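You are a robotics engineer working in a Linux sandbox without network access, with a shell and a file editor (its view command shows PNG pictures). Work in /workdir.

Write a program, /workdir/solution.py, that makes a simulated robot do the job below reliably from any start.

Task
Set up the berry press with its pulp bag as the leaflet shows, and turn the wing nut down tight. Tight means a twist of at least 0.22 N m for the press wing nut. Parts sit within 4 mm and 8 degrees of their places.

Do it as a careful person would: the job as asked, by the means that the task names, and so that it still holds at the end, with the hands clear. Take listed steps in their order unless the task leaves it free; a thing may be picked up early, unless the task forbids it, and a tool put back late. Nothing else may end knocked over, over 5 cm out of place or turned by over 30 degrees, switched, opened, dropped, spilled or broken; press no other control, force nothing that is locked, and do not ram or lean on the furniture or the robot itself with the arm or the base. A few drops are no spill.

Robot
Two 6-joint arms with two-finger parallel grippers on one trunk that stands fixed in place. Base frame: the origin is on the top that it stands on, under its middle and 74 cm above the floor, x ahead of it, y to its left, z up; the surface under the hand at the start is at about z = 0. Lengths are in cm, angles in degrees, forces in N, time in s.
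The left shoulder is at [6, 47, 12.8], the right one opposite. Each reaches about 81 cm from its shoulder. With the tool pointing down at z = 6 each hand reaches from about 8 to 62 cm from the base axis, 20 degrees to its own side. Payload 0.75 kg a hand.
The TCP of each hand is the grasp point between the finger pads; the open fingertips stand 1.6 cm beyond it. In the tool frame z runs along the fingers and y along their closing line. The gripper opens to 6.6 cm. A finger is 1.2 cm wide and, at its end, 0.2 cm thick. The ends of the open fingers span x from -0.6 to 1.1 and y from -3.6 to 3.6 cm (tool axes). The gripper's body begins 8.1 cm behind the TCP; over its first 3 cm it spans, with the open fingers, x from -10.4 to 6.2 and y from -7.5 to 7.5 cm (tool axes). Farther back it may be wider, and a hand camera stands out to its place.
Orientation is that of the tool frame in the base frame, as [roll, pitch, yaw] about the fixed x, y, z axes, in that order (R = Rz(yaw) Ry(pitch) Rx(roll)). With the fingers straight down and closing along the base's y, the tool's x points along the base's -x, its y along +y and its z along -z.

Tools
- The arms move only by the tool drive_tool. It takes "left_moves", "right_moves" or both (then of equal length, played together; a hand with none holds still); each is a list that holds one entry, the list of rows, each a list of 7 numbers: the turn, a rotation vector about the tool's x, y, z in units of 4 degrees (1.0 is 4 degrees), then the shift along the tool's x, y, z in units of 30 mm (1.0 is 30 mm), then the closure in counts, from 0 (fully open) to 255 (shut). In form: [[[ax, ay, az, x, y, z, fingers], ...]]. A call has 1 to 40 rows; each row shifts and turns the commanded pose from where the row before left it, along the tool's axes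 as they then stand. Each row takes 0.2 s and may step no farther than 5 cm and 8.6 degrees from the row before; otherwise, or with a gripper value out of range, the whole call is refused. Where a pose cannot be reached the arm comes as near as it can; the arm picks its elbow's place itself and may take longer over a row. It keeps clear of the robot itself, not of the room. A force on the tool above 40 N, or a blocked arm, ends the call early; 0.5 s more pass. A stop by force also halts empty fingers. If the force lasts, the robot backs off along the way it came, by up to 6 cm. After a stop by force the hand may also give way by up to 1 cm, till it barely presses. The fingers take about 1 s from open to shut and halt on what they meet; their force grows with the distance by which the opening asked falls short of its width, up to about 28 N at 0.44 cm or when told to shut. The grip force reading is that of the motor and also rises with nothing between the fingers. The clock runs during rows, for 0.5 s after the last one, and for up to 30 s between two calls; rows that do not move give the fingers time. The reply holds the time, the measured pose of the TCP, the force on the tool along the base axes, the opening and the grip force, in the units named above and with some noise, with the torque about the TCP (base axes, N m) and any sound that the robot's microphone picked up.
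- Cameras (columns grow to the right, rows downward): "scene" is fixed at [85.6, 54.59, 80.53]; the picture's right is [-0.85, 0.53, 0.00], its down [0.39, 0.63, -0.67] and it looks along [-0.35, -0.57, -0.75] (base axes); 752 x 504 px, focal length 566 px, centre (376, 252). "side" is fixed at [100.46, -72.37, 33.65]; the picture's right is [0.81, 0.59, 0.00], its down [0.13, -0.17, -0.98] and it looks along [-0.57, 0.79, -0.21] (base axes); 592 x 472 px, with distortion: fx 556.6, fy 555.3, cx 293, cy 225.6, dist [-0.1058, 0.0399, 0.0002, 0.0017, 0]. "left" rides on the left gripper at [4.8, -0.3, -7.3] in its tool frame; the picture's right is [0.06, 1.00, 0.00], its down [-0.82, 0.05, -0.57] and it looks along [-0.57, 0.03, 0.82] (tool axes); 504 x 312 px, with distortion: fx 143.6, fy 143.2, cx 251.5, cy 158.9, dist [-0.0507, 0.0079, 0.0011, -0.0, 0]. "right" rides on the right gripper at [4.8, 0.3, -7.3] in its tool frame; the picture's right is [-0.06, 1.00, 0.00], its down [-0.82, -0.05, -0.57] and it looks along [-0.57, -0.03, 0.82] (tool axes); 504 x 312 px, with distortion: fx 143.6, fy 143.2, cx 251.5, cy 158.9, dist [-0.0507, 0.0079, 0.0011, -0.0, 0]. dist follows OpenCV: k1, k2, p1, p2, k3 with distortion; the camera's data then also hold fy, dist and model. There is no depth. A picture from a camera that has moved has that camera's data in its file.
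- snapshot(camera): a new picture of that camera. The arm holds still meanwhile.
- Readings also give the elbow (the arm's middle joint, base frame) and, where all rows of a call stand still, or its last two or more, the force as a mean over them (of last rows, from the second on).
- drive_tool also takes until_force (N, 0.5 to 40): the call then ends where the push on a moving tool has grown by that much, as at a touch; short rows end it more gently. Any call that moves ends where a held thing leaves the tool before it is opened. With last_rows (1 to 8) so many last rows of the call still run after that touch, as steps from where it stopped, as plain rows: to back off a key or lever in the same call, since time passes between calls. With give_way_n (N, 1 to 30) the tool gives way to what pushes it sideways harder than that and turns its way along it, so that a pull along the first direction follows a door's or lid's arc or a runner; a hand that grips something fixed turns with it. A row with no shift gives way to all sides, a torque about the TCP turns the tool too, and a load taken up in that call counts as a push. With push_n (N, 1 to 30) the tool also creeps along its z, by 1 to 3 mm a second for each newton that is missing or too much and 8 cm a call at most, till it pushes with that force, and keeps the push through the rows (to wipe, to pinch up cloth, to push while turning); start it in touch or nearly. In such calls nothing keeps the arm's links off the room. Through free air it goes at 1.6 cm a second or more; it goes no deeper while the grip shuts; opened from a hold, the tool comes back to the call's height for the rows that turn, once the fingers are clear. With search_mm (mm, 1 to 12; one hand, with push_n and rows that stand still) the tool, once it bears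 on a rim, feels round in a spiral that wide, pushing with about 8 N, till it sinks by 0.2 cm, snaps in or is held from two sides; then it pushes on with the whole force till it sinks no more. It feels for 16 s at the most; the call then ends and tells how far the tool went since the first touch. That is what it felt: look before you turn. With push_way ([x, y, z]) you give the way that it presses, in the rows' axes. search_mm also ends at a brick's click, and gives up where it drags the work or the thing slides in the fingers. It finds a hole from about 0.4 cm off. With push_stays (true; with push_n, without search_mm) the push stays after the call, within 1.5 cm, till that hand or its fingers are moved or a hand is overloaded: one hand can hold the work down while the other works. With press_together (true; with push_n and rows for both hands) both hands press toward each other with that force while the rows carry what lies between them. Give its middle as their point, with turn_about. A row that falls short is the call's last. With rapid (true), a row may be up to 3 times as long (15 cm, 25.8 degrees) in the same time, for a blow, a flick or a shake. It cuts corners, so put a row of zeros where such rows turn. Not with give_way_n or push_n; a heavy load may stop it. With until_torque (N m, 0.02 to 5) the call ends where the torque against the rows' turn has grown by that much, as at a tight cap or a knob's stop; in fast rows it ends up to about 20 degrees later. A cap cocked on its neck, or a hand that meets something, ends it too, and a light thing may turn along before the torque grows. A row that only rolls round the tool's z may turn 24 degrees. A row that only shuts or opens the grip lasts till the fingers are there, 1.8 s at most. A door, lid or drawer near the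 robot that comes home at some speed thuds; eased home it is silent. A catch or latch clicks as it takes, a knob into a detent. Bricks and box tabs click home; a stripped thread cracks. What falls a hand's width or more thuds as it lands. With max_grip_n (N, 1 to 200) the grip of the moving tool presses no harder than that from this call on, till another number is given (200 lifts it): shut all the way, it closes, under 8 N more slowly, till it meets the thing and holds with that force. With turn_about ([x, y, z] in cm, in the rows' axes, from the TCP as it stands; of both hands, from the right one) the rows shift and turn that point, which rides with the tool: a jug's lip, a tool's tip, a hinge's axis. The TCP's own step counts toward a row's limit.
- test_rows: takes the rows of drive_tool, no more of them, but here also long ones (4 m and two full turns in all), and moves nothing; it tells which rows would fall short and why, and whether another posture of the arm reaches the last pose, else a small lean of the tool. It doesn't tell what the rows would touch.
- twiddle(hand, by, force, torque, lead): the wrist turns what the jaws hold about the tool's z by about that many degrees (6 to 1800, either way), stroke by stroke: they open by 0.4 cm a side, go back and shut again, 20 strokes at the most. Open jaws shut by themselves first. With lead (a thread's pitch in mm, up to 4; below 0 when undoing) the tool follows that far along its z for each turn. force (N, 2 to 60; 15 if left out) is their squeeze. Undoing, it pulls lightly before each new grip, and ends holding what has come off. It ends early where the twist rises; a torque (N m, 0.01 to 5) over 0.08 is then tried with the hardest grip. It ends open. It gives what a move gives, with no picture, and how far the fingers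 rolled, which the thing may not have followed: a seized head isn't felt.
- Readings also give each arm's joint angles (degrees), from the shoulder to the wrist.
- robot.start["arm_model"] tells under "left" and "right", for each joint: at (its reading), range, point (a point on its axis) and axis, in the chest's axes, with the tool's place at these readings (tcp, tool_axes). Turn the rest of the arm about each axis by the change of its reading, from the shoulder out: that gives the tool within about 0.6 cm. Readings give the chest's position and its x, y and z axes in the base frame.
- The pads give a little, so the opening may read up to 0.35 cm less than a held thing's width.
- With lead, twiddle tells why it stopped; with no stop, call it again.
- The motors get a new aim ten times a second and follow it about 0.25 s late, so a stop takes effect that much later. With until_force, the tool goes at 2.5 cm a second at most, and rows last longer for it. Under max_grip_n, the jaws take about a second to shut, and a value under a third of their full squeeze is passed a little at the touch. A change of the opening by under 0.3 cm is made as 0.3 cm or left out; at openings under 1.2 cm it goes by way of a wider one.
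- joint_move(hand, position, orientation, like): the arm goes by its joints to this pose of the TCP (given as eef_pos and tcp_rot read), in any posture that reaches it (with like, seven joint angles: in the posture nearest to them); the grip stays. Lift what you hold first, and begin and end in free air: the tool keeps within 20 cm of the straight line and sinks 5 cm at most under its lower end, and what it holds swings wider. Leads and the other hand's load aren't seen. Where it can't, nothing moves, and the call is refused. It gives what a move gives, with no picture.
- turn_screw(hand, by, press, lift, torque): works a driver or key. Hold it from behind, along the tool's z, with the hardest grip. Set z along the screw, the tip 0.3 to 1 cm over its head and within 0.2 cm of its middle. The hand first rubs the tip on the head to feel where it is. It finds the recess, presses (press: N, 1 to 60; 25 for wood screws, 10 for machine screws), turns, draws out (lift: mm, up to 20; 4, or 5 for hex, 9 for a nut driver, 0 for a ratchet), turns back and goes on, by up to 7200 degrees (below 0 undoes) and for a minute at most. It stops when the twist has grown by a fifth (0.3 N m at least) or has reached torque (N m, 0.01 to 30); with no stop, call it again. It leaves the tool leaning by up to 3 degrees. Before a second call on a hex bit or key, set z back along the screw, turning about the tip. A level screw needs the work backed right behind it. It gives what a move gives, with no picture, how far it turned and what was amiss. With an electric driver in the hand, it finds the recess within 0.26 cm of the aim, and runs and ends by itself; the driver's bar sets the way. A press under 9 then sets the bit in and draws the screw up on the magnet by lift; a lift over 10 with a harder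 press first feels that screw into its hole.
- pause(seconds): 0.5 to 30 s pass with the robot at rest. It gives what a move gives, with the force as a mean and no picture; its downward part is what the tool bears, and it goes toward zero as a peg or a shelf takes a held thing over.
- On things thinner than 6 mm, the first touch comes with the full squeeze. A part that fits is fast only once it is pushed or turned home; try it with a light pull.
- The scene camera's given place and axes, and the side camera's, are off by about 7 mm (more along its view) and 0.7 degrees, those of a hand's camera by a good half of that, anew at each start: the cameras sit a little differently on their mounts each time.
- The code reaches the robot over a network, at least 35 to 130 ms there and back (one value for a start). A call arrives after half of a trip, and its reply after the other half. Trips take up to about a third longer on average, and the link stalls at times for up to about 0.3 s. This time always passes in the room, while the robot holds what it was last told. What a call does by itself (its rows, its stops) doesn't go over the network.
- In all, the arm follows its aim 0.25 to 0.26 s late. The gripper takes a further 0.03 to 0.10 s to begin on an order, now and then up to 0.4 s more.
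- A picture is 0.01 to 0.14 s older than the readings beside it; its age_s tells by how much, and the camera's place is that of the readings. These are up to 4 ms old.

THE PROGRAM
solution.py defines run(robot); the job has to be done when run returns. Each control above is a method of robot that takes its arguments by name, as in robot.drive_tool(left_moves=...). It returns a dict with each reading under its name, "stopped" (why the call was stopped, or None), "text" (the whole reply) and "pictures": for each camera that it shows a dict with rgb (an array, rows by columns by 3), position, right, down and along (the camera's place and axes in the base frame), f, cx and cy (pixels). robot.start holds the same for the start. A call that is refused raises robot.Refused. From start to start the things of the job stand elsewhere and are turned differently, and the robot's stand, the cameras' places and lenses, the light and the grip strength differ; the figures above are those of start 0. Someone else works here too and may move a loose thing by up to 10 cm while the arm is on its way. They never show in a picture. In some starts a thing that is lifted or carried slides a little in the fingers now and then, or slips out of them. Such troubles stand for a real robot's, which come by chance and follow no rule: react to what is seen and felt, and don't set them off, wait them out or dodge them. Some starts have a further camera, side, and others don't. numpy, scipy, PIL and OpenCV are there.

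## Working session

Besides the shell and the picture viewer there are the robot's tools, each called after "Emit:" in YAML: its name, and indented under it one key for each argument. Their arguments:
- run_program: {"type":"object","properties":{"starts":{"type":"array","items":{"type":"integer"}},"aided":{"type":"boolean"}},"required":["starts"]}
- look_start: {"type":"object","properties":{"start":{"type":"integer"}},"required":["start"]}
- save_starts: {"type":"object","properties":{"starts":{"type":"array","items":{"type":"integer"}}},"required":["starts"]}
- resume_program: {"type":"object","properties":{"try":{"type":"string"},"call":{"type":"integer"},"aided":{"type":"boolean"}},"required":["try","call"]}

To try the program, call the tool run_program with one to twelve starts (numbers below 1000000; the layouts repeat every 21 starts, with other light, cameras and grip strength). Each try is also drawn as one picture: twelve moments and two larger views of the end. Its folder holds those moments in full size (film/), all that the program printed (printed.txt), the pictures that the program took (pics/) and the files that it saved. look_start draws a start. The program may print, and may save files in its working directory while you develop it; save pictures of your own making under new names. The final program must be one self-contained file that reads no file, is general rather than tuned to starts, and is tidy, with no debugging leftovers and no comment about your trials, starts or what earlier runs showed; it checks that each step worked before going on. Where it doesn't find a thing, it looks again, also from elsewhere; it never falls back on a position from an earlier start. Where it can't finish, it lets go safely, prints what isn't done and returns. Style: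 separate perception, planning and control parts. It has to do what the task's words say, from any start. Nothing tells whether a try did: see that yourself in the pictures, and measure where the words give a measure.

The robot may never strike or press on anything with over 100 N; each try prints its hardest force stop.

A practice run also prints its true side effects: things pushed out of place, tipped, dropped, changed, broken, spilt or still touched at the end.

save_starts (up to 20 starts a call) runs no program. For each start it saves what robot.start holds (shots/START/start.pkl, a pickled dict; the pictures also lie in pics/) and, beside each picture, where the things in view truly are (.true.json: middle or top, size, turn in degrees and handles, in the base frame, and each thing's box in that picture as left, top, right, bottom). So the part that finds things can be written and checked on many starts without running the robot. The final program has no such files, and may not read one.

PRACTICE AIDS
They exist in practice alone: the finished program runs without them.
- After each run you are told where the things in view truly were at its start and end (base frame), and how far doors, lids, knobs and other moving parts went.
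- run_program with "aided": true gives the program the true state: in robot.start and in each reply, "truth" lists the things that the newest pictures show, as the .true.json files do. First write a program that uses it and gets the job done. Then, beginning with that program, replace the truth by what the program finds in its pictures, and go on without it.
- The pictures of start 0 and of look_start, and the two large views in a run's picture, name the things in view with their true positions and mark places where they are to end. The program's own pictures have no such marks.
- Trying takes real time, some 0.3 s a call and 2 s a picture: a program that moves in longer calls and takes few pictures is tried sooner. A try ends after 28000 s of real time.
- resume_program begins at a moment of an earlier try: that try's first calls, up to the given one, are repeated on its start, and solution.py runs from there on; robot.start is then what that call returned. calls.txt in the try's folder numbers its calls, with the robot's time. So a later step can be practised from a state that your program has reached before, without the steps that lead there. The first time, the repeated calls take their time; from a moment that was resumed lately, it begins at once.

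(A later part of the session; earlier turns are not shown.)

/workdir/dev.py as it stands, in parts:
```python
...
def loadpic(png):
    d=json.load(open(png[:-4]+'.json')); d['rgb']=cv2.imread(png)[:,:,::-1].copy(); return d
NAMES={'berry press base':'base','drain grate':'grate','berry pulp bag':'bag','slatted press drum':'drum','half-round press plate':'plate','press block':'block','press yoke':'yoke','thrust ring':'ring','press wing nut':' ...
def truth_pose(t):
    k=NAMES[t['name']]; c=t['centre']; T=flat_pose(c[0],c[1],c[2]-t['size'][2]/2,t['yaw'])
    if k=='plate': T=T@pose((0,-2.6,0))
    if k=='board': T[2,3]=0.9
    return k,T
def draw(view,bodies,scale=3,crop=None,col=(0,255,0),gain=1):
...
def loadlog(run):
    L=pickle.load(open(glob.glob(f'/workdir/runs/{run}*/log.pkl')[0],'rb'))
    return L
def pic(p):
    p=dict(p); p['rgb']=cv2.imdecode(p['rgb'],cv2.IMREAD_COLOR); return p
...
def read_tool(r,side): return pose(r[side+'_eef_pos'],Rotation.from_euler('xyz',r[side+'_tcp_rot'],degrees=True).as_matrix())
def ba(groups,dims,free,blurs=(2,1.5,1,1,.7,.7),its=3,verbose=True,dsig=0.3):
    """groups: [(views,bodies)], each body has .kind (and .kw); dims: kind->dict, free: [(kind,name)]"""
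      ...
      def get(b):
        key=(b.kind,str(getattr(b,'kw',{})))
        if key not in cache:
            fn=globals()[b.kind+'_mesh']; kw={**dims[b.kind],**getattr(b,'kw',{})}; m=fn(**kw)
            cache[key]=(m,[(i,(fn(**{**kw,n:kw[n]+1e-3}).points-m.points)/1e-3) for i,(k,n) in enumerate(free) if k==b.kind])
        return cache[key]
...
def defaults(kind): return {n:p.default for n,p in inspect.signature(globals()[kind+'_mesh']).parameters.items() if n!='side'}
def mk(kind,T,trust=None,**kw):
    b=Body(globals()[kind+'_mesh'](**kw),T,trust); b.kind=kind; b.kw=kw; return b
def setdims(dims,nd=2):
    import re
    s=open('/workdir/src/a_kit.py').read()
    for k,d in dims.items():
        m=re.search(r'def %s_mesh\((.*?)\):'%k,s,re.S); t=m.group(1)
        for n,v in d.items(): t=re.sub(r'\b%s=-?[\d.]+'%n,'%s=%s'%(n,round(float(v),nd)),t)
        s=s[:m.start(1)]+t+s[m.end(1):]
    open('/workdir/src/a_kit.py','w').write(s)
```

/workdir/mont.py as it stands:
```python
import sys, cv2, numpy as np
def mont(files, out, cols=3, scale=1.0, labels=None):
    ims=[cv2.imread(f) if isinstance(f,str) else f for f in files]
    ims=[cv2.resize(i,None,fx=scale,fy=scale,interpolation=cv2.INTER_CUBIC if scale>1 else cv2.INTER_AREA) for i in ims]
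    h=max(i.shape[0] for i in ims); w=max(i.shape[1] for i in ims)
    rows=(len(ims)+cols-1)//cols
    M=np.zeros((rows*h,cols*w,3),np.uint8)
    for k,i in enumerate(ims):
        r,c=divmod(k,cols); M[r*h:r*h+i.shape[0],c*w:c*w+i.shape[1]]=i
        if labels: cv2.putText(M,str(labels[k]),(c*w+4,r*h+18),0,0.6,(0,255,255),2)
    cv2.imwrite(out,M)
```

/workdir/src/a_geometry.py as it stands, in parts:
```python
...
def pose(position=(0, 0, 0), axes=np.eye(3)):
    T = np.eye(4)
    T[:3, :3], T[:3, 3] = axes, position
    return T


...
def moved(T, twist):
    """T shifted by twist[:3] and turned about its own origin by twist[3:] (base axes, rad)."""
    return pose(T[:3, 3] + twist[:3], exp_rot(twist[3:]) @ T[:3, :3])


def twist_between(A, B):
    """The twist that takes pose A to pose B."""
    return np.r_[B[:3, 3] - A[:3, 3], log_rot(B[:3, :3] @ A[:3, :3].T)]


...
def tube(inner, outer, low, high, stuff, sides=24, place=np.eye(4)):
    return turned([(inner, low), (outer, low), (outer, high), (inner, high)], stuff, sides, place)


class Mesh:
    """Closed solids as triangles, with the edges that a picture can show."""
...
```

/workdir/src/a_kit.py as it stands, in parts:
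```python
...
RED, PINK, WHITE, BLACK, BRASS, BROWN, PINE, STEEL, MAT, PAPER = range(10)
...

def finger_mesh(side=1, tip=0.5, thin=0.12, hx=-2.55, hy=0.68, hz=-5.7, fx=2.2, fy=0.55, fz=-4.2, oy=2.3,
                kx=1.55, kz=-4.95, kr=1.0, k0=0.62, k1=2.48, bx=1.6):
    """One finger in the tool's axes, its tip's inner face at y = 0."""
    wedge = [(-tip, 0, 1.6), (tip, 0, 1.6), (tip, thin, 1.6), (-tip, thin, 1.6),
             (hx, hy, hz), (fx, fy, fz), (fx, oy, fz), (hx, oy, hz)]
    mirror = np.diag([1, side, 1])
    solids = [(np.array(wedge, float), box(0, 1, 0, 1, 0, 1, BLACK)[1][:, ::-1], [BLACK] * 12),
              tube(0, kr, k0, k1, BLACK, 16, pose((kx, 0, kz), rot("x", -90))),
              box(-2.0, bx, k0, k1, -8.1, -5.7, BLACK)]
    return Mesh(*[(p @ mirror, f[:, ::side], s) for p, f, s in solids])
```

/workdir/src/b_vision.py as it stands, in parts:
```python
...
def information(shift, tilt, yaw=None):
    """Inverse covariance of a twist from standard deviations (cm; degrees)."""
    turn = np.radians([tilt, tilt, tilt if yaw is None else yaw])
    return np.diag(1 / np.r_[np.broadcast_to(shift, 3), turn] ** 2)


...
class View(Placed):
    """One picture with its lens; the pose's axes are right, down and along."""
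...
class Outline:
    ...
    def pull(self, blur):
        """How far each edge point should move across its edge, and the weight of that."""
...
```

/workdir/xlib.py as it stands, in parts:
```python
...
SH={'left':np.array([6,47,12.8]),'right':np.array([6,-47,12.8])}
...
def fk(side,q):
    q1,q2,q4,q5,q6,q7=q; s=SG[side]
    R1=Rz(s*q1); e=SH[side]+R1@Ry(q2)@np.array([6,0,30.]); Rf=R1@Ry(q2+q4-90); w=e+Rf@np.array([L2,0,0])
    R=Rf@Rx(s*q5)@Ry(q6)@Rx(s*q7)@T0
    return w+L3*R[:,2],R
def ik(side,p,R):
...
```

View /workdir/tmp/a.png

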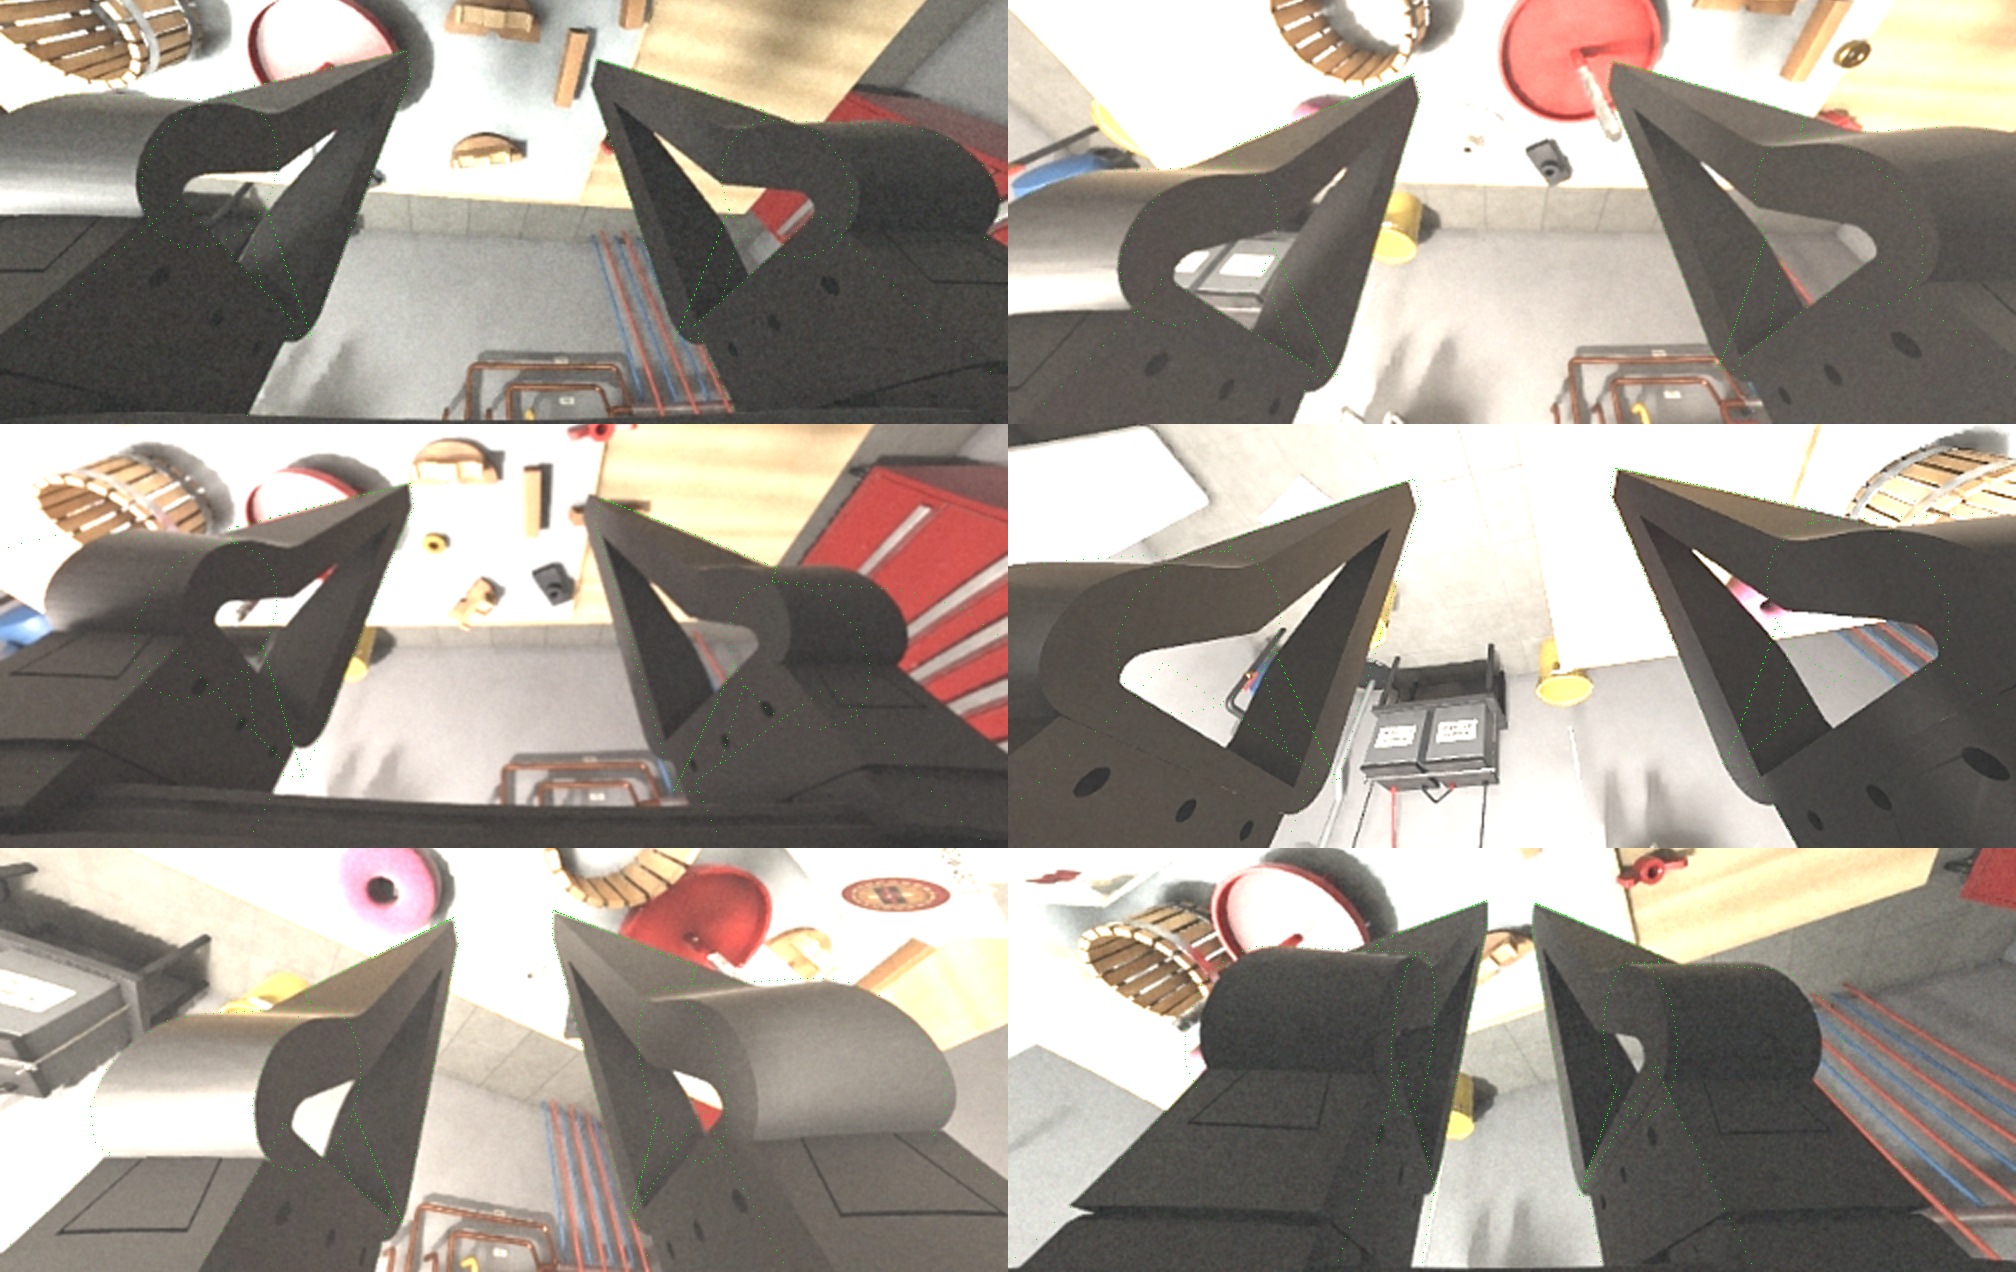

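```bash
cd /workdir; python3 - <<'E'
s=open('src/a_kit.py').read()
a=s.index('def finger_mesh')
s=s[:a]+'''def mirrored(side, *solids):
    return Mesh(*[(p * [1, side, 1], f[:, ::side], s) for p, f, s in solids])


def wedge_mesh(side=1, t0=-0.2, t1=0.75, tz=1.6, ty=0.0, thin=0.08, hx=-2.3, hy=0.68, fx=2.3, fy=0.6, oy=2.1):
    """The tapering part of a finger in the tool's axes, its tip's inner face at y = 0."""
    corners = [(t0, ty, tz), (t1, ty, tz), (t1, ty + thin, tz), (t0, ty + thin, tz),
               (hx, hy, -5.5), (fx, fy, -4.3), (fx, oy, -4.3), (hx, oy + 0.3, -5.5)]
    return mirrored(side, (np.array(corners), box(0, 1, 0, 1, 0, 1, BLACK)[1][:, ::-1], [BLACK] * 12))


def knuckle_mesh(side=1, kx=1.7, kz=-4.8, kr=0.97, k0=0.58, k1=2.53, bx=1.85, b0=-1.9):
    return mirrored(side, tube(0, kr, k0, k1, BLACK, 16, pose((kx, 0, kz), rot("x", -90))),
                    box(b0, bx, k0, k1, -8.1, -5.2, BLACK))
'''
open('src/a_kit.py','w').write(s)
E
cat >> dev.py <<'E'
def fingers(w,T=np.eye(4),show=(True,False)):
    B=[]
    for kind,sh in zip(('wedge','knuckle'),show):
        for sg in (1,-1):
            b=mk(kind,T@pose((0,sg*w/2,0)),side=sg); b.shown=sh; B.append(b)
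    return B
E
cat > t3.py <<'E'
from dev import *
groups=[]
for s in range(40):
    d=pickle.load(open(f'shots/{s}/start.pkl','rb'))
    for side in ('left','right'):
        v=View(d['pictures'][side],information(.3,.4)); v.T=v.prior=inv(read_tool(d,side))@v.T
        groups.append(([v],fingers(6.6)))
for run in ('006_start0','006_start21','006_start42'):
  L=loadlog(run)
  for i,e in enumerate(L):
    if e[0]=='note' and e[1]=='fingers' and e[2]['g'] in (0,64,128,192):
        side=e[2]['side']; r=L[i-1][2]
        v=View(pic(L[i+1][2]['pictures'][side]),information(.3,.4)); v.T=v.prior=inv(read_tool(r,side))@v.T
        groups.append(([v],fingers(r[side+'_gripper_width'])))
for V,B in groups: fit(V,B,blurs=(10,8,6,4,3,2,1))
dims={k:defaults(k) for k in ('wedge','knuckle')}
def show():
    E=np.array([twist_between(V[0].prior,V[0].T)*[1,1,1,57.3,57.3,57.3] for V,B in groups])
    print(E[:80].mean(0),E[:80].std(0)); return E
ba(groups,dims,[('wedge',n) for n in dims['wedge']],blurs=(3,2,1.5,1,1)); show()
for V,B in groups:
    for b in B: b.shown=True
ba(groups,dims,[(k,n) for k in dims for n in dims[k]],blurs=(10,7,5,3,2,1.5,1,1)); E=show()
print(E[80:100]); print(E[:2],E[42:44])
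pickle.dump(dims,open('tmp/fd.pkl','wb'))
mont([draw(groups[i][0][0],groups[i][1],2,(0,100,504,212),gain=1.7) for i in (2,3,82,87)],'tmp/a.png',2)
E
time python3 t3.py
```

```text
wedge t0=-0.15, t1=0.86, tz=1.47, ty=-0.00, thin=-0.00, hx=-2.68?, hy=0.69, fx=1.83, fy=0.73, oy=3.10
[-0.01 -0.03 -0.11 -0.02 -0.   -0.07] [0.31 0.22 0.29 0.24 0.24 0.48]
wedge t0=-0.20, t1=0.82, tz=1.42, ty=-0.02, thin=-0.00, hx=-2.74, hy=0.69, fx=1.77, fy=3.14, oy=3.14
knuckle kx=1.53, kz=-4.82, kr=0.99, k0=0.71, k1=2.89, bx=1.77, b0=-2.66
[ 0.01  0.03 -0.23  0.06 -0.04  0.02] [0.32 0.23 0.28 0.38 0.33 0.35]
[[ 0.11  0.02  0.    0.2   0.16  0.63]
 [ 0.09  0.    0.01  0.02  0.38  0.65]
 [ 0.18  0.17  0.3   0.86 -1.31  1.48]
 [ 0.21  0.17  0.34  0.71 -1.62  1.54]
 [ 0.11  0.04  0.04  0.17  0.06  0.61]
 [-0.46 -0.45  0.12 -0.64  0.7  -0.67]
 [-0.1   0.03 -0.5  -0.5  -0.06  0.51]
 [-0.46 -0.3   0.05 -1.28  0.85 -0.99]
 [-0.04 -0.16 -0.45 -1.34 -0.82 -0.24]
 [-0.41 -0.39  0.1  -0.36  0.53 -0.52]
 [ 0.26 -0.03 -0.34 -0.9   0.26 -0.23]
 [ 0.5   0.41 -0.57  0.67 -1.19  0.87]
 [ 0.17  0.35 -0.33  1.03  0.52  0.76]
 [ 0.38  0.33 -0.57  0.68 -0.4   0.73]
 [ 0.21 -0.02 -0.38 -0.76  0.29 -0.18]
 [-0.05 -0.02 -0.22 -0.26  0.22  0.09]
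 [-0.1   0.05 -0.21  0.16  0.82  0.28]
 [-0.06 -0.1  -0.01 -0.61 -0.19 -0.44]
 [ 0.02 -0.19  0.08 -1.17 -1.05 -0.79]
 [-0.05  0.02 -0.19 -0.15  0.11  0.17]]
[[-0.12  0.03 -0.76 -0.4   0.5   0.53]
 [ 0.18 -0.05  0.07 -0.1  -0.52  0.42]] [[-0.06 -0.04 -0.23 -0.2   0.32  0.04]
 [ 0.31  0.21 -0.52 -0.14  0.11  0.13]]
real	0m19.804s
user	0m19.228s
sys	0m0.664s
```

View /workdir/tmp/a.png

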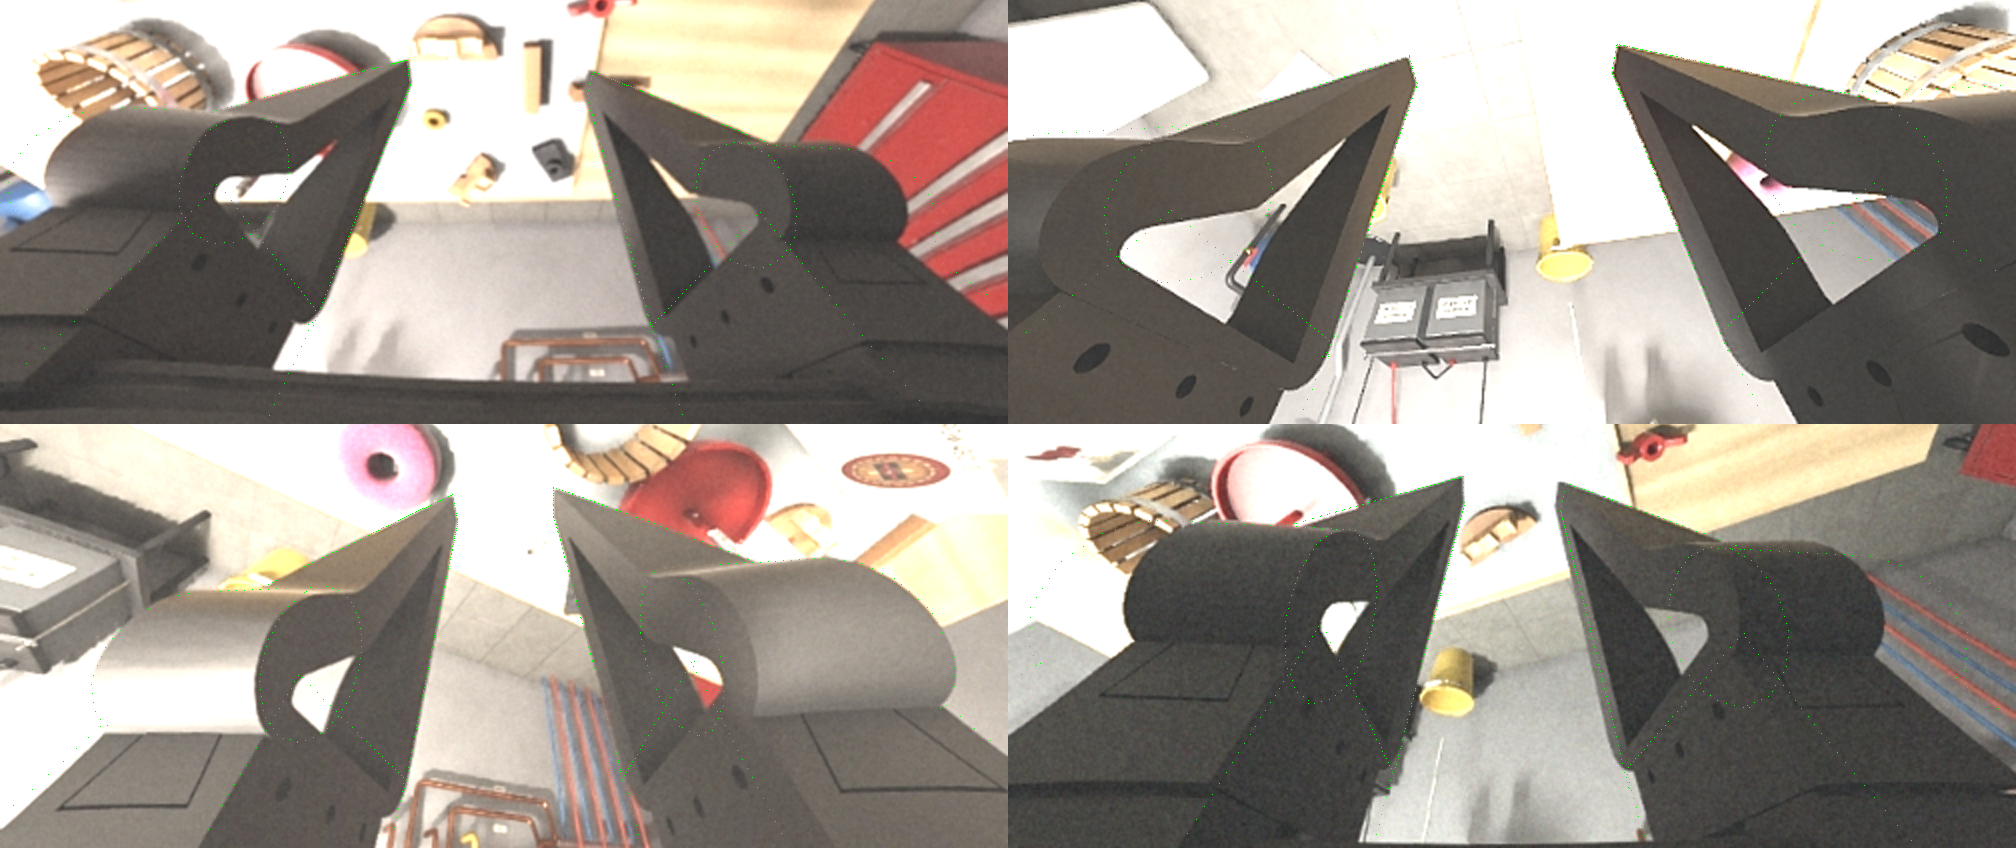

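```bash
cd /workdir; python3 - <<'E'
from dev import *
setdims({'wedge':dict(t0=-0.15,t1=0.86,tz=1.6,ty=0,thin=0.03,hx=-2.65,hy=0.68,fx=1.95,fy=0.7,oy=2.8),'knuckle':dict(kx=1.65,kz=-4.75,kr=1.0,k0=0.62,k1=2.6,bx=1.8,b0=-2.3)})
E
cat > t3.py <<'E'
from dev import *
groups=[]
for s in range(40):
    d=pickle.load(open(f'shots/{s}/start.pkl','rb'))
    for side in ('left','right'):
        v=View(d['pictures'][side],information(.3,.4)); v.T=v.prior=inv(read_tool(d,side))@v.T
        groups.append(([v],fingers(6.6)))
for run in ('006_start0','006_start21','006_start42'):
  L=loadlog(run)
  for i,e in enumerate(L):
    if e[0]=='note' and e[1]=='fingers' and e[2]['g'] in (0,64,128,192):
        side=e[2]['side']; r=L[i-1][2]
        v=View(pic(L[i+1][2]['pictures'][side]),information(.3,.4)); v.T=v.prior=inv(read_tool(r,side))@v.T
        groups.append(([v],fingers(r[side+'_gripper_width'])))
for V,B in groups: fit(V,B,blurs=(10,8,6,4,3,2,1))
dims={k:defaults(k) for k in ('wedge','knuckle')}
def show():
    E=np.array([twist_between(V[0].prior,V[0].T)*[1,1,1,57.3,57.3,57.3] for V,B in groups])
    print(E[:80].mean(0),E[:80].std(0)); return E
ba(groups,dims,[('wedge',n) for n in ('t0','t1','ty','hx','hy','fx','oy')],blurs=(3,2,1.5,1,1),dsig=1); E=show()
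print(E[80:95])
setdims(dims)
E
time python3 t3.py
cat > t4.py <<'E'
from dev import *
groups=[]
for s in range(0,40):
    tr=json.load(open(f'shots/{s}/pics/000_scene.true.json'))['things']
    B=[mk(k,T,np.diag(1/np.r_[.04,.04,.003,1e-4,1e-4,.006]**2)) for t in tr for k,T in [truth_pose(t)] if not t['tilt'] and (k=='board' or t['foot_top_z'][0]>0.85)]
    for b in B:
        if b.kind=='leaflet': b.trust=np.diag(1/np.r_[.1,.1,.003,1e-4,1e-4,.006]**2)
    V=[View(loadpic(f'shots/{s}/pics/000_{c}.png'),information(1,1)) for c in ('scene','side')]
    for v in V:
        tt=[b.trust for b in B]
        for b in B: b.trust=None
        fit([v],B,blurs=(8,6,4,2.5,1.5))
        for b,t in zip(B,tt): b.trust=t
    groups.append((V,B))
dims={k:defaults(k) for k in NAMES.values()}
fixed={('base','top'),('bag','top'),('drum','top'),('block','top'),('plate','top'),('yoke','top'),('ring','top'),('nut','top'),('grate','top'),('yoke','low')}
ba(groups,dims,[(k,n) for k in dims for n in dims[k] if (k,n) not in fixed and k not in ('nut',)],blurs=(3,2,1.5,1,.7,.6))
E=np.array([[twist_between(v.prior,v.T)*[1,1,1,57.3,57.3,57.3] for v in V] for V,B in groups]); print(E.mean(0),E.std(0),np.abs(E).max(0))
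pickle.dump(dims,open('tmp/dims.pkl','wb'))
E
time python3 t4.py
```

```text
wedge t0=-0.21, t1=0.81, ty=-0.02, hx=-2.79?, hy=0.69, fx=1.83, oy=3.08
[-0.01  0.03 -0.09  0.03  0.01  0.03] [0.33 0.22 0.28 0.26 0.23 0.33]
[[ 0.14 -0.05  0.27 -0.13 -0.35  0.42]
 [ 0.14 -0.06  0.3  -0.19 -0.33  0.43]
 [ 0.12 -0.1   0.3  -0.24 -0.43  0.2 ]
 [ 0.13 -0.08  0.34 -0.15 -0.51  0.07]
 [ 0.14 -0.03  0.27 -0.13 -0.38  0.42]
 [-0.36 -0.26  0.32 -0.41 -0.08 -0.21]
 [-0.15  0.02 -0.29 -0.58  0.17  0.41]
 [-0.21 -0.03 -0.12 -0.67 -0.03  0.25]
 [-0.21 -0.02 -0.18 -0.63  0.06  0.3 ]
 [-0.33 -0.24  0.25 -0.38  0.01 -0.15]
 [ 0.4   0.23 -0.38  0.08 -0.35  0.37]
 [ 0.35  0.25 -0.45 -0.   -0.09  0.34]
 [ 0.35  0.16 -0.35 -0.01 -0.25  0.14]
 [ 0.21  0.18 -0.04  0.05 -0.31  0.18]
 [ 0.34  0.22 -0.44  0.06 -0.19  0.39]]
base r=7.82, wall=-0.02, under=2.40, floor=2.45, rim=4.01, red=7.30, rod=0.44
grate r=5.24, disc=0.59, hub=1.16, bore=0.60
bag r=4.91, bore=1.44?, r1=4.85, z1=3.60, r2=4.84, z2=3.56, r3=3.27?, r4=1.49, z4=3.78, r5=1.49?, z5=3.50?, z6=2.58?
drum inner=5.38, outer=6.10, band=6.13, z0=0.72, z1=1.68, z2=6.19, z3=6.96
plate r=5.17, gap=0.10, notch=0.75, disc=0.97, y0=1.81, y1=3.38, end=3.66, a=1.07, b=3.13, seat=2.57
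block w=0.87, l=4.46
yoke l=3.76, w=1.77, deck=1.25, boss=1.26, bore=0.65
ring r=1.53, bore=0.65
leaflet l=21.05, front=-9.40, crest=5.41, back=9.26, top=26.54
board l=33.98, w=26.44, lip=-0.06
[[-0.1   0.1   0.36  0.   -0.23  0.02]
 [ 0.05  0.    0.34 -0.03 -0.08 -0.01]] [[0.36 0.6  0.57 0.36 0.45 0.35]
 [0.3  0.46 0.27 0.23 0.26 0.23]] [[1.13 1.23 1.82 0.62 1.17 0.75]
 [0.69 1.41 0.84 0.52 0.85 0.59]]
real	0m8.021s
user	0m7.907s
sys	0m0.296s

real	0m40.387s
user	1m12.071s
sys	0m0.546s
```

```bash
cd /workdir; python3 - <<'E'
from dev import *
setdims({'base':dict(r=7.9,wall=0.45,under=2.2,floor=2.7,rim=3.9,red=7.2,rod=0.47),'grate':dict(disc=0.5,hub=1.15,bore=.6),'bag':dict(r=4.95,bore=1.4,r1=4.92,z1=3.2,r2=4.6,z2=3.7,r3=3.6,r4=2.2,z4=3.95,r5=1.6,z5=3.65,z6=3.0),
'drum':dict(inner=5.4,outer=6.1,band=6.2),'plate':dict(gap=.1,notch=.75,disc=1.0,y0=1.8,y1=3.4,end=3.7,a=1.1,b=3.1,seat=2.6),'yoke':dict(deck=1.25,boss=1.3)})
E
cat > t5.py <<'E'
from dev import *
def tool_cal(L,side):
    Es=[]
    for i,e in enumerate(L):
        if e[0]=='note' and e[1]=='fingers' and e[2]['side']==side and e[2]['g']<200:
            r=L[i-1][2]; v=View(pic(L[i+1][2]['pictures'][side]),information(.3,.4)); v.T=v.prior=inv(read_tool(r,side))@v.T
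            fit([v],fingers(r[side+'_gripper_width']),blurs=(10,8,6,4,3,2,1)); Es.append(twist_between(v.prior,v.T))
    return moved(v.prior,np.median(Es,0))
def agree(O): return sum(o.pull(1.0)[2].sum() for o in O)/max(1,sum(len(o.local) for o in O))
out={}
for run in ('006_start0','006_start21','006_start42'):
    L=loadlog(run); mount={s:tool_cal(L,s) for s in ('left','right')}; rec=[]; last={'left':np.zeros(6),'right':np.zeros(6)}
    tr={}
    for i,e in enumerate(L):
        if e[0]!='note':
            cnt={}
            for t in e[2].get('truth',[]):
                key=t['name']+str(round(t['yaw'])) if t['name'][-5:] in('plate','block') else t['name']; tr[key]=t
        if e[0]=='note' and e[1]=='cmd':
            side=e[2]['side']; r=L[i-1][2]; T=read_tool(r,side)
            B=[mk(k,Tt) for t in tr.values() for k,Tt in [truth_pose(t)] if k!='nut']
            v=View(pic(L[i+1][2]['pictures'][side]),information(1,4)); v.prior=T@mount[side]; best=None
            for d in [last[side]]+[np.r_[0,0,0,np.radians(a)] for a in ([0,0,0],[0,4,0],[0,-4,0],[4,0,0],[-4,0,0])]:
                v.T=moved(v.prior,d)
                for bl in ((8,5),(3,2,1.2,.7)):
                    F=fingers(6.7,v.T@inv(mount[side]),(False,False)); O=fit([v],B+F,blurs=bl,most=150)
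                a=agree(O)
                if best is None or a>best[0]: best=(a,v.T)
                if a>0.5: break
            v.T=best[1]; last[side]=twist_between(v.prior,v.T) if best[0]>.45 else last[side]
            Tt=v.T@inv(mount[side]); v.own=fingers(6.7,Tt,(False,False))
            rec.append(dict(side=side,v=v,B=B,read=T,true=Tt,q=np.delete(r[side+'_joint angles'],2),cmd=pose(e[2]['p'],e[2]['R']),a=best[0],mount=mount[side]))
    out[run]=rec
    for side in mount:
        E=np.array([np.r_[twist_between(r['read'],r['true'])*[1,1,1,57.3,57.3,57.3],r['a']] for r in rec if r['side']==side]); print(run,side,np.median(E,0),E.std(0))
pickle.dump(out,open('tmp/cal.pkl','wb'))
for r in out['006_start21'][:20]: print(r['q'],twist_between(r['read'],r['true'])*[1,1,1,57.3,57.3,57.3],round(r['a'],2))
mont([draw(r['v'],r['B']+r['v'].own,2,(0,0,504,220)) for r in out['006_start21'][0:48:8]],'tmp/a.png',2)
E
export OMP_NUM_THREADS=1 OPENBLAS_NUM_THREADS=1; time python3 t5.py
```

```text
006_start0 left [-0.35  0.57  0.39 -1.31  1.2   1.53  0.72] [0.23 0.26 0.23 0.35 0.62 0.3  0.05]
006_start0 right [-0.16 -0.23  0.01  0.37 -0.67  2.05  0.7 ] [0.18 0.11 0.13 0.73 0.51 0.51 0.04]
006_start21 left [-0.11  0.38  0.14 -1.66  1.24  1.48  0.69] [0.11 0.23 0.14 0.42 0.64 0.58 0.02]
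006_start21 right [-0.44 -0.57  0.44  0.16 -0.52  1.68  0.7 ] [0.27 0.3  0.12 0.84 0.8  0.51 0.04]
006_start42 left [-0.21  0.45  0.14 -1.7   1.14  1.61  0.73] [0.1  0.19 0.15 0.33 0.7  0.22 0.01]
006_start42 right [-0.33 -0.35  0.25 -0.23 -0.35  1.84  0.69] [0.29 0.16 0.19 0.81 1.13 0.67 0.12]
[ 18.3  20.6  69.8  28.   70.  -56.6] [-0.39 -0.69  0.57  0.32 -1.13  1.83] 0.66
[ 60.   24.4  58.3 -21.7  79.2  48.8] [-0.63 -0.14  0.48 -0.84  0.48  1.56] 0.7
[ 34.5  -3.3 105.7 -18.6  70.4  70. ] [ 0.04 -0.54  0.27  0.79  1.24  3.09] 0.63
[ 44.2  20.   74.5  35.7  55.  -54.1] [-0.18 -0.83  0.46  0.73 -1.13  1.69] 0.71
[41.9 17.2 70.2 -8.8 87.5 50.2] [-0.53 -0.    0.62  0.06  0.5   2.02] 0.68
[ 62.2  20.4  68.  -32.1  65.5  53. ] [-0.72 -0.25  0.32 -1.23  0.32  1.09] 0.7
[ 29.8  37.7  45.3  25.   63.5 -38.5] [-0.36 -0.68  0.4   0.17 -0.98  1.94] 0.71
[ 54.8  23.5  63.8 -12.8  69.3  27.6] [-0.57 -0.35  0.49 -0.52  0.26  1.67] 0.7
[52.3 10.  79.  -5.3 61.2  9.7] [-0.66 -0.62  0.35 -0.11 -0.46  1.65] 0.72
[ 40.2  20.5  72.6  41.9  63.2 -65.5] [-0.11 -0.9   0.45  1.06 -1.31  1.7 ] 0.71
[  9.3  13.5 102.   53.5  46.1 -84.4] [-0.3  -0.74  0.44  0.16 -1.41  1.27] 0.69
[ 41.2  31.9  48.5  26.4  82.2 -55.1] [-0.09 -0.8   0.5   1.11 -0.9   2.2 ] 0.71
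[ 41.3  18.5  70.4 -28.   70.   53.2] [-0.86 -0.31  0.34 -0.22  0.46  1.57] 0.66
[53.  10.8 88.2 -4.  30.6  5. ] [-0.49 -0.73  0.11 -0.38 -0.94  1.08] 0.69
[ 34.3  26.9  76.2 -24.   56.   50.9] [-0.76 -0.12  0.41 -0.5   0.19  1.26] 0.58
[ 41.6  24.9  65.2  44.   74.  -71.7] [ 0.04 -0.94  0.48  1.57 -1.19  1.68] 0.71
[ 18.1  45.6  25.    0.8 101.   -2.3] [-0.66 -0.31  0.68  0.42 -0.54  2.24] 0.66
[ 45.4  24.3  67.6  40.2  57.9 -57.4] [-0.25 -0.96  0.44  0.95 -1.34  1.35] 0.7
[ 36.2  26.6  78.9 -40.8  59.   76.2] [-0.78 -0.1   0.15 -0.39  0.09  1.16] 0.57
[ 57.1  25.9  62.2 -12.2  60.7  21.8] [-0.53 -0.47  0.45 -0.61 -0.01  1.52] 0.7
real	0m44.321s
user	0m41.862s
sys	0m2.424s
```

View /workdir/tmp/a.png

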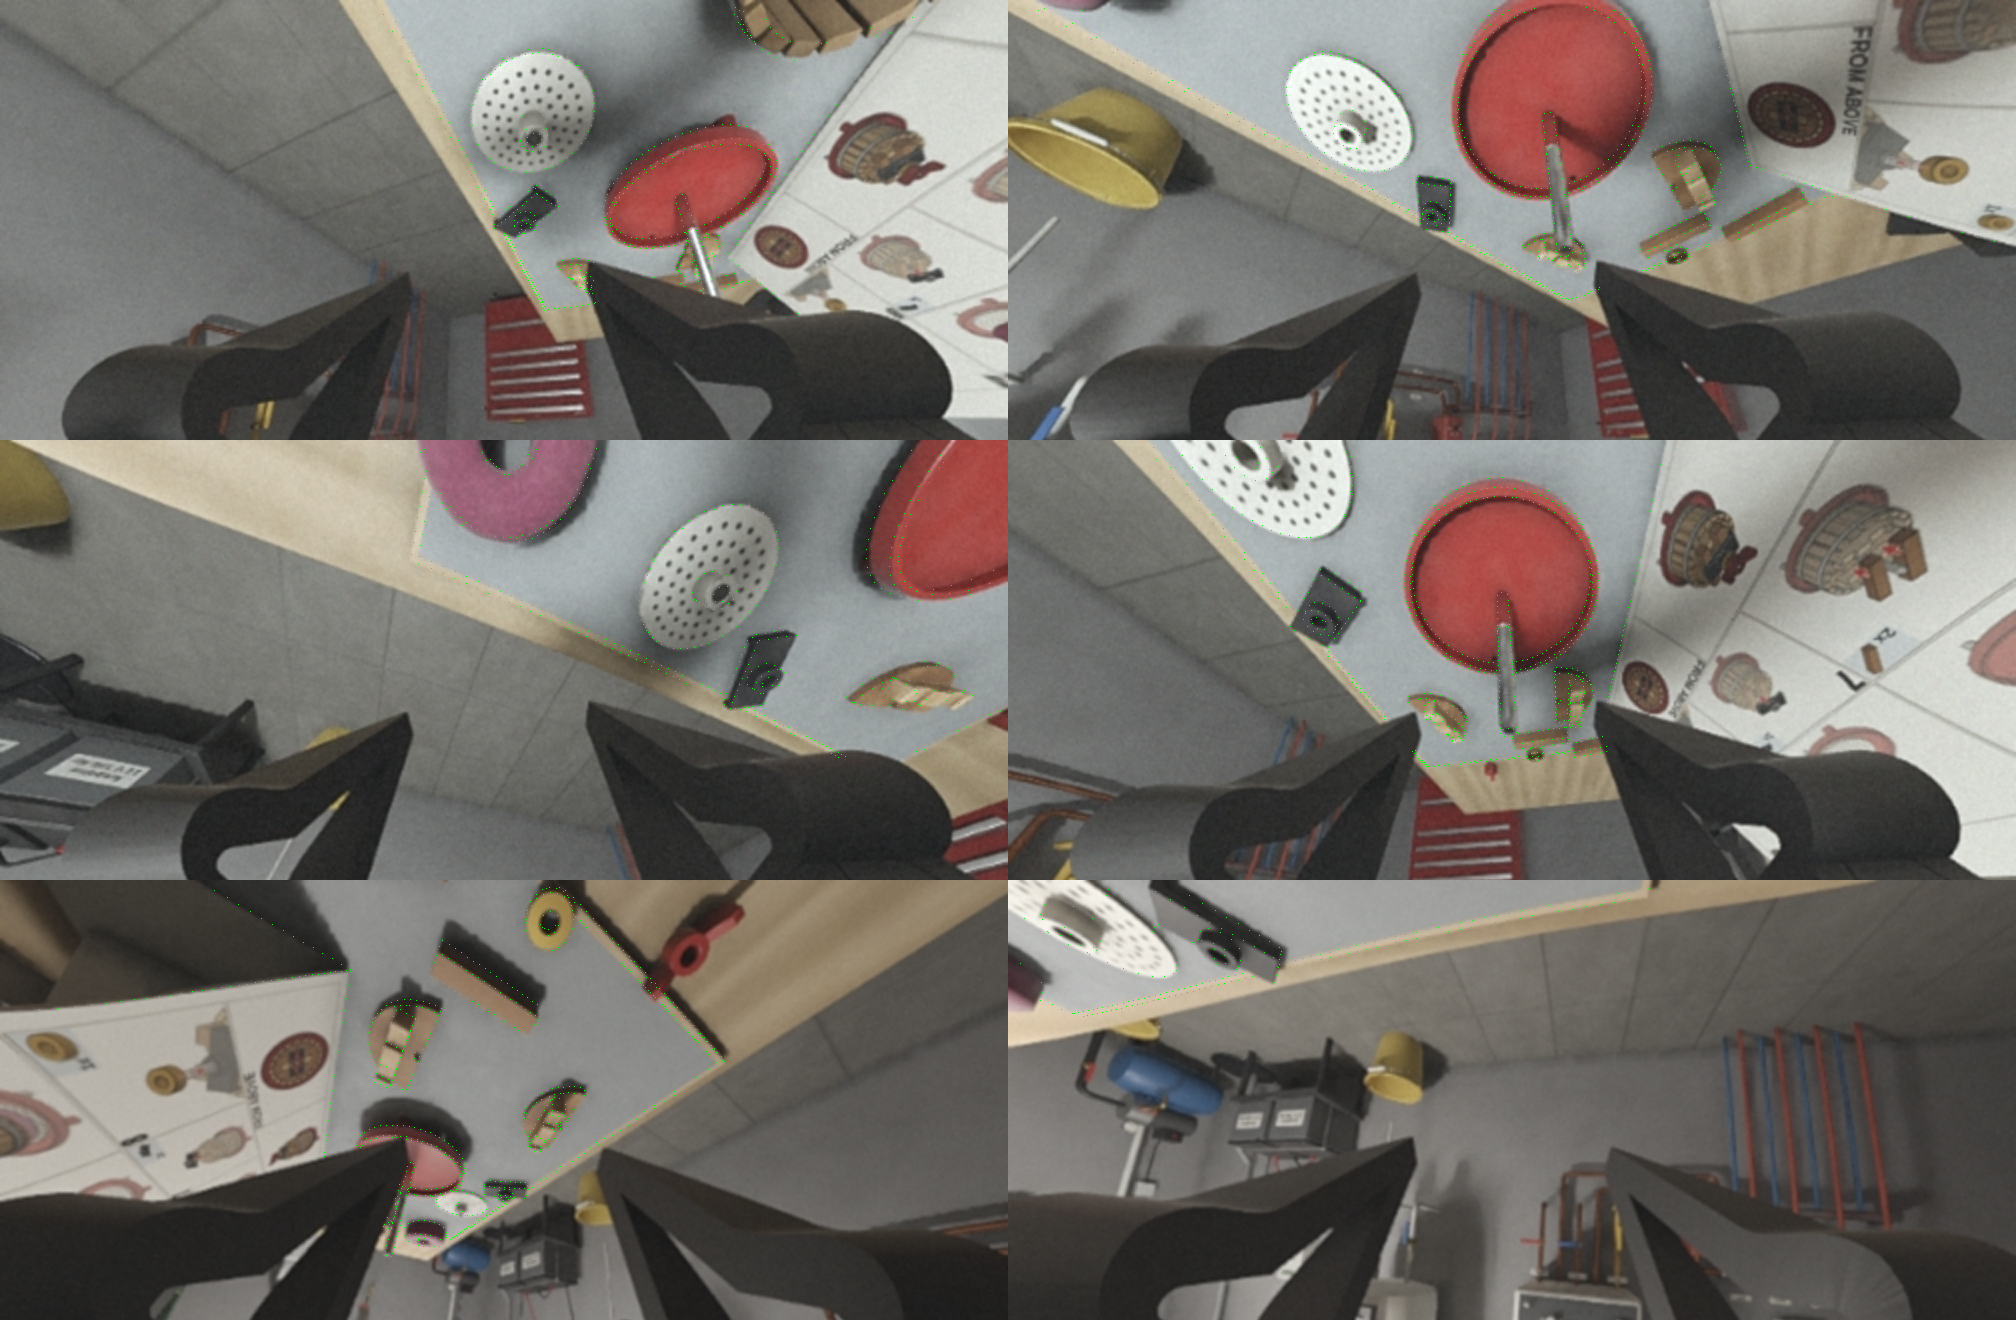

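```bash
cd /workdir; export OMP_NUM_THREADS=1 OPENBLAS_NUM_THREADS=1; cat > t6.py <<'E'
from dev import *
import xlib
out=pickle.load(open('tmp/cal.pkl','rb'))
def jac(side,q):
    T=pose(*xlib.fk(side,q)); return np.stack([twist_between(T,pose(*xlib.fk(side,q+0.01*e)))/0.01 for e in np.eye(6)],1)
def design(r,mode):
    side,q=r['side'],r['q']; J=jac(side,q); R=r['read'][:3,:3]
    cols=[]; sg=[]
    if 'j' in mode: cols.append(J); sg+=[1.5]*6
    if 't' in mode: cols.append(np.kron(np.eye(2),R)*[1,1,1,.01745,.01745,.01745]); sg+=[.3]*3+[2]*3
    if 'b' in mode:
        A=np.eye(6); d=r['read'][:3,3]-xlib.SH[side]; A[:3,3:]=np.cross(np.eye(3),d).T; cols.append(A*[1,1,1,.01745,.01745,.01745]); sg+=[.3]*3+[.5]*3
    if 'g' in mode: cols.append(J*(J[2]/1.0)); sg+=[1,1,1,3,3,3]
    if 'f' in mode:
        qc=xlib.ik(side,r['cmd'][:3,3],r['cmd'][:3,:3]); cols.append(J*(q-qc)); sg+=[.3]*6
    if 'l' in mode: cols.append(J*(q-[40,20,70,0,70,0])/50); sg+=[1]*6
    return np.hstack(cols),np.array(sg)
W=1/np.r_[.1,.1,.1,.004,.004,.004]
for mode in ('j','t','jt','jtg','jtb','jtf','jtl','jtbgfl'):
    res=[]
    for run,rec in out.items():
        for side in ('left','right'):
            rr=[r for r in rec if r['side']==side and r['a']>0.64 and np.sqrt(np.trace(r['v'].covariance[:3,:3]))<0.12]
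            A=np.vstack([design(r,mode)[0]*W[:,None] for r in rr]); sg=design(rr[0],mode)[1]; b=np.concatenate([twist_between(r['read'],r['true'])*W for r in rr])
            x=np.linalg.solve(A.T@A+np.diag(1/sg**2),A.T@b); e=((b-A@x).reshape(-1,6)/W)*[1,1,1,57.3,57.3,57.3]; res.append(e)
            if mode in('jt','jtg'): print('   ',run[-7:],side,len(rr),x)
    print(mode,np.vstack(res).std(0))
E
python3 t6.py
```

```text
j [0.17 0.2  0.12 0.25 0.2  0.26]
t [0.13 0.1  0.11 0.39 0.48 0.29]
    _start0 left 19 [-0.42 -0.39  0.25  1.05  0.04  0.57  0.37  0.06 -0.43  0.13  0.02 -0.94]
    _start0 right 22 [-0.43 -0.22 -0.1   0.82  0.47 -0.99  0.21  0.13  0.17 -0.1  -0.41 -1.74]
    start21 left 13 [-0.53 -0.59  0.33  1.14  0.09  0.52  0.24 -0.03  0.1   0.28 -0.2  -0.95]
    start21 right 18 [-0.44 -0.18 -0.21  0.9   0.48 -0.91  0.44  0.17 -0.52 -0.01 -0.11 -1.6 ]
    start42 left 19 [-0.61 -0.73  0.61  1.14 -0.04  0.49  0.29 -0.15  0.03  0.2  -0.48 -0.89]
    start42 right 18 [-0.31 -0.04 -0.34  0.75  0.51 -0.94  0.35  0.04 -0.3   0.03 -0.11 -1.68]
jt [0.09 0.07 0.08 0.15 0.2  0.11]
    _start0 left 19 [-0.42 -0.22  0.32  1.06  0.06  0.57  0.34  0.07 -0.45  0.12 -0.09 -0.94 -0.    0.15  0.12 -0.82 -0.36  0.  ]
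    _start0 right 22 [-0.41  0.29 -0.21  0.82  0.52 -0.99  0.19  0.11  0.13 -0.09 -0.51 -1.71 -0.    0.46 -0.06 -0.5  -0.25 -0.  ]
    start21 left 13 [-0.53 -0.45  0.13  1.15  0.12  0.52  0.17 -0.03  0.09  0.27 -0.38 -0.96  0.    0.18 -0.42 -1.19 -0.48 -0.  ]
    start21 right 18 [-0.44 -0.24 -0.32  0.91  0.51 -0.91  0.36  0.16 -0.54  0.01 -0.27 -1.6   0.   -0.03 -0.29 -0.94 -0.1   0.  ]
    start42 left 19 [-0.6  -0.85  1.03  1.18 -0.08  0.49  0.15 -0.14  0.01  0.17 -0.81 -0.88 -0.   -0.09  0.45 -1.99 -1.4   0.  ]
    start42 right 18 [-0.33  0.48 -0.6   0.8   0.61 -0.95  0.31  0.04 -0.34  0.06 -0.23 -1.7  -0.    0.49 -0.36 -0.79  0.14 -0.  ]
jtg [0.09 0.07 0.08 0.15 0.19 0.11]
jtb [0.07 0.06 0.07 0.13 0.18 0.11]
jtf [0.09 0.07 0.07 0.15 0.2  0.11]
jtl [0.08 0.06 0.08 0.15 0.19 0.11]
jtbgfl [0.07 0.06 0.07 0.13 0.17 0.11]
```

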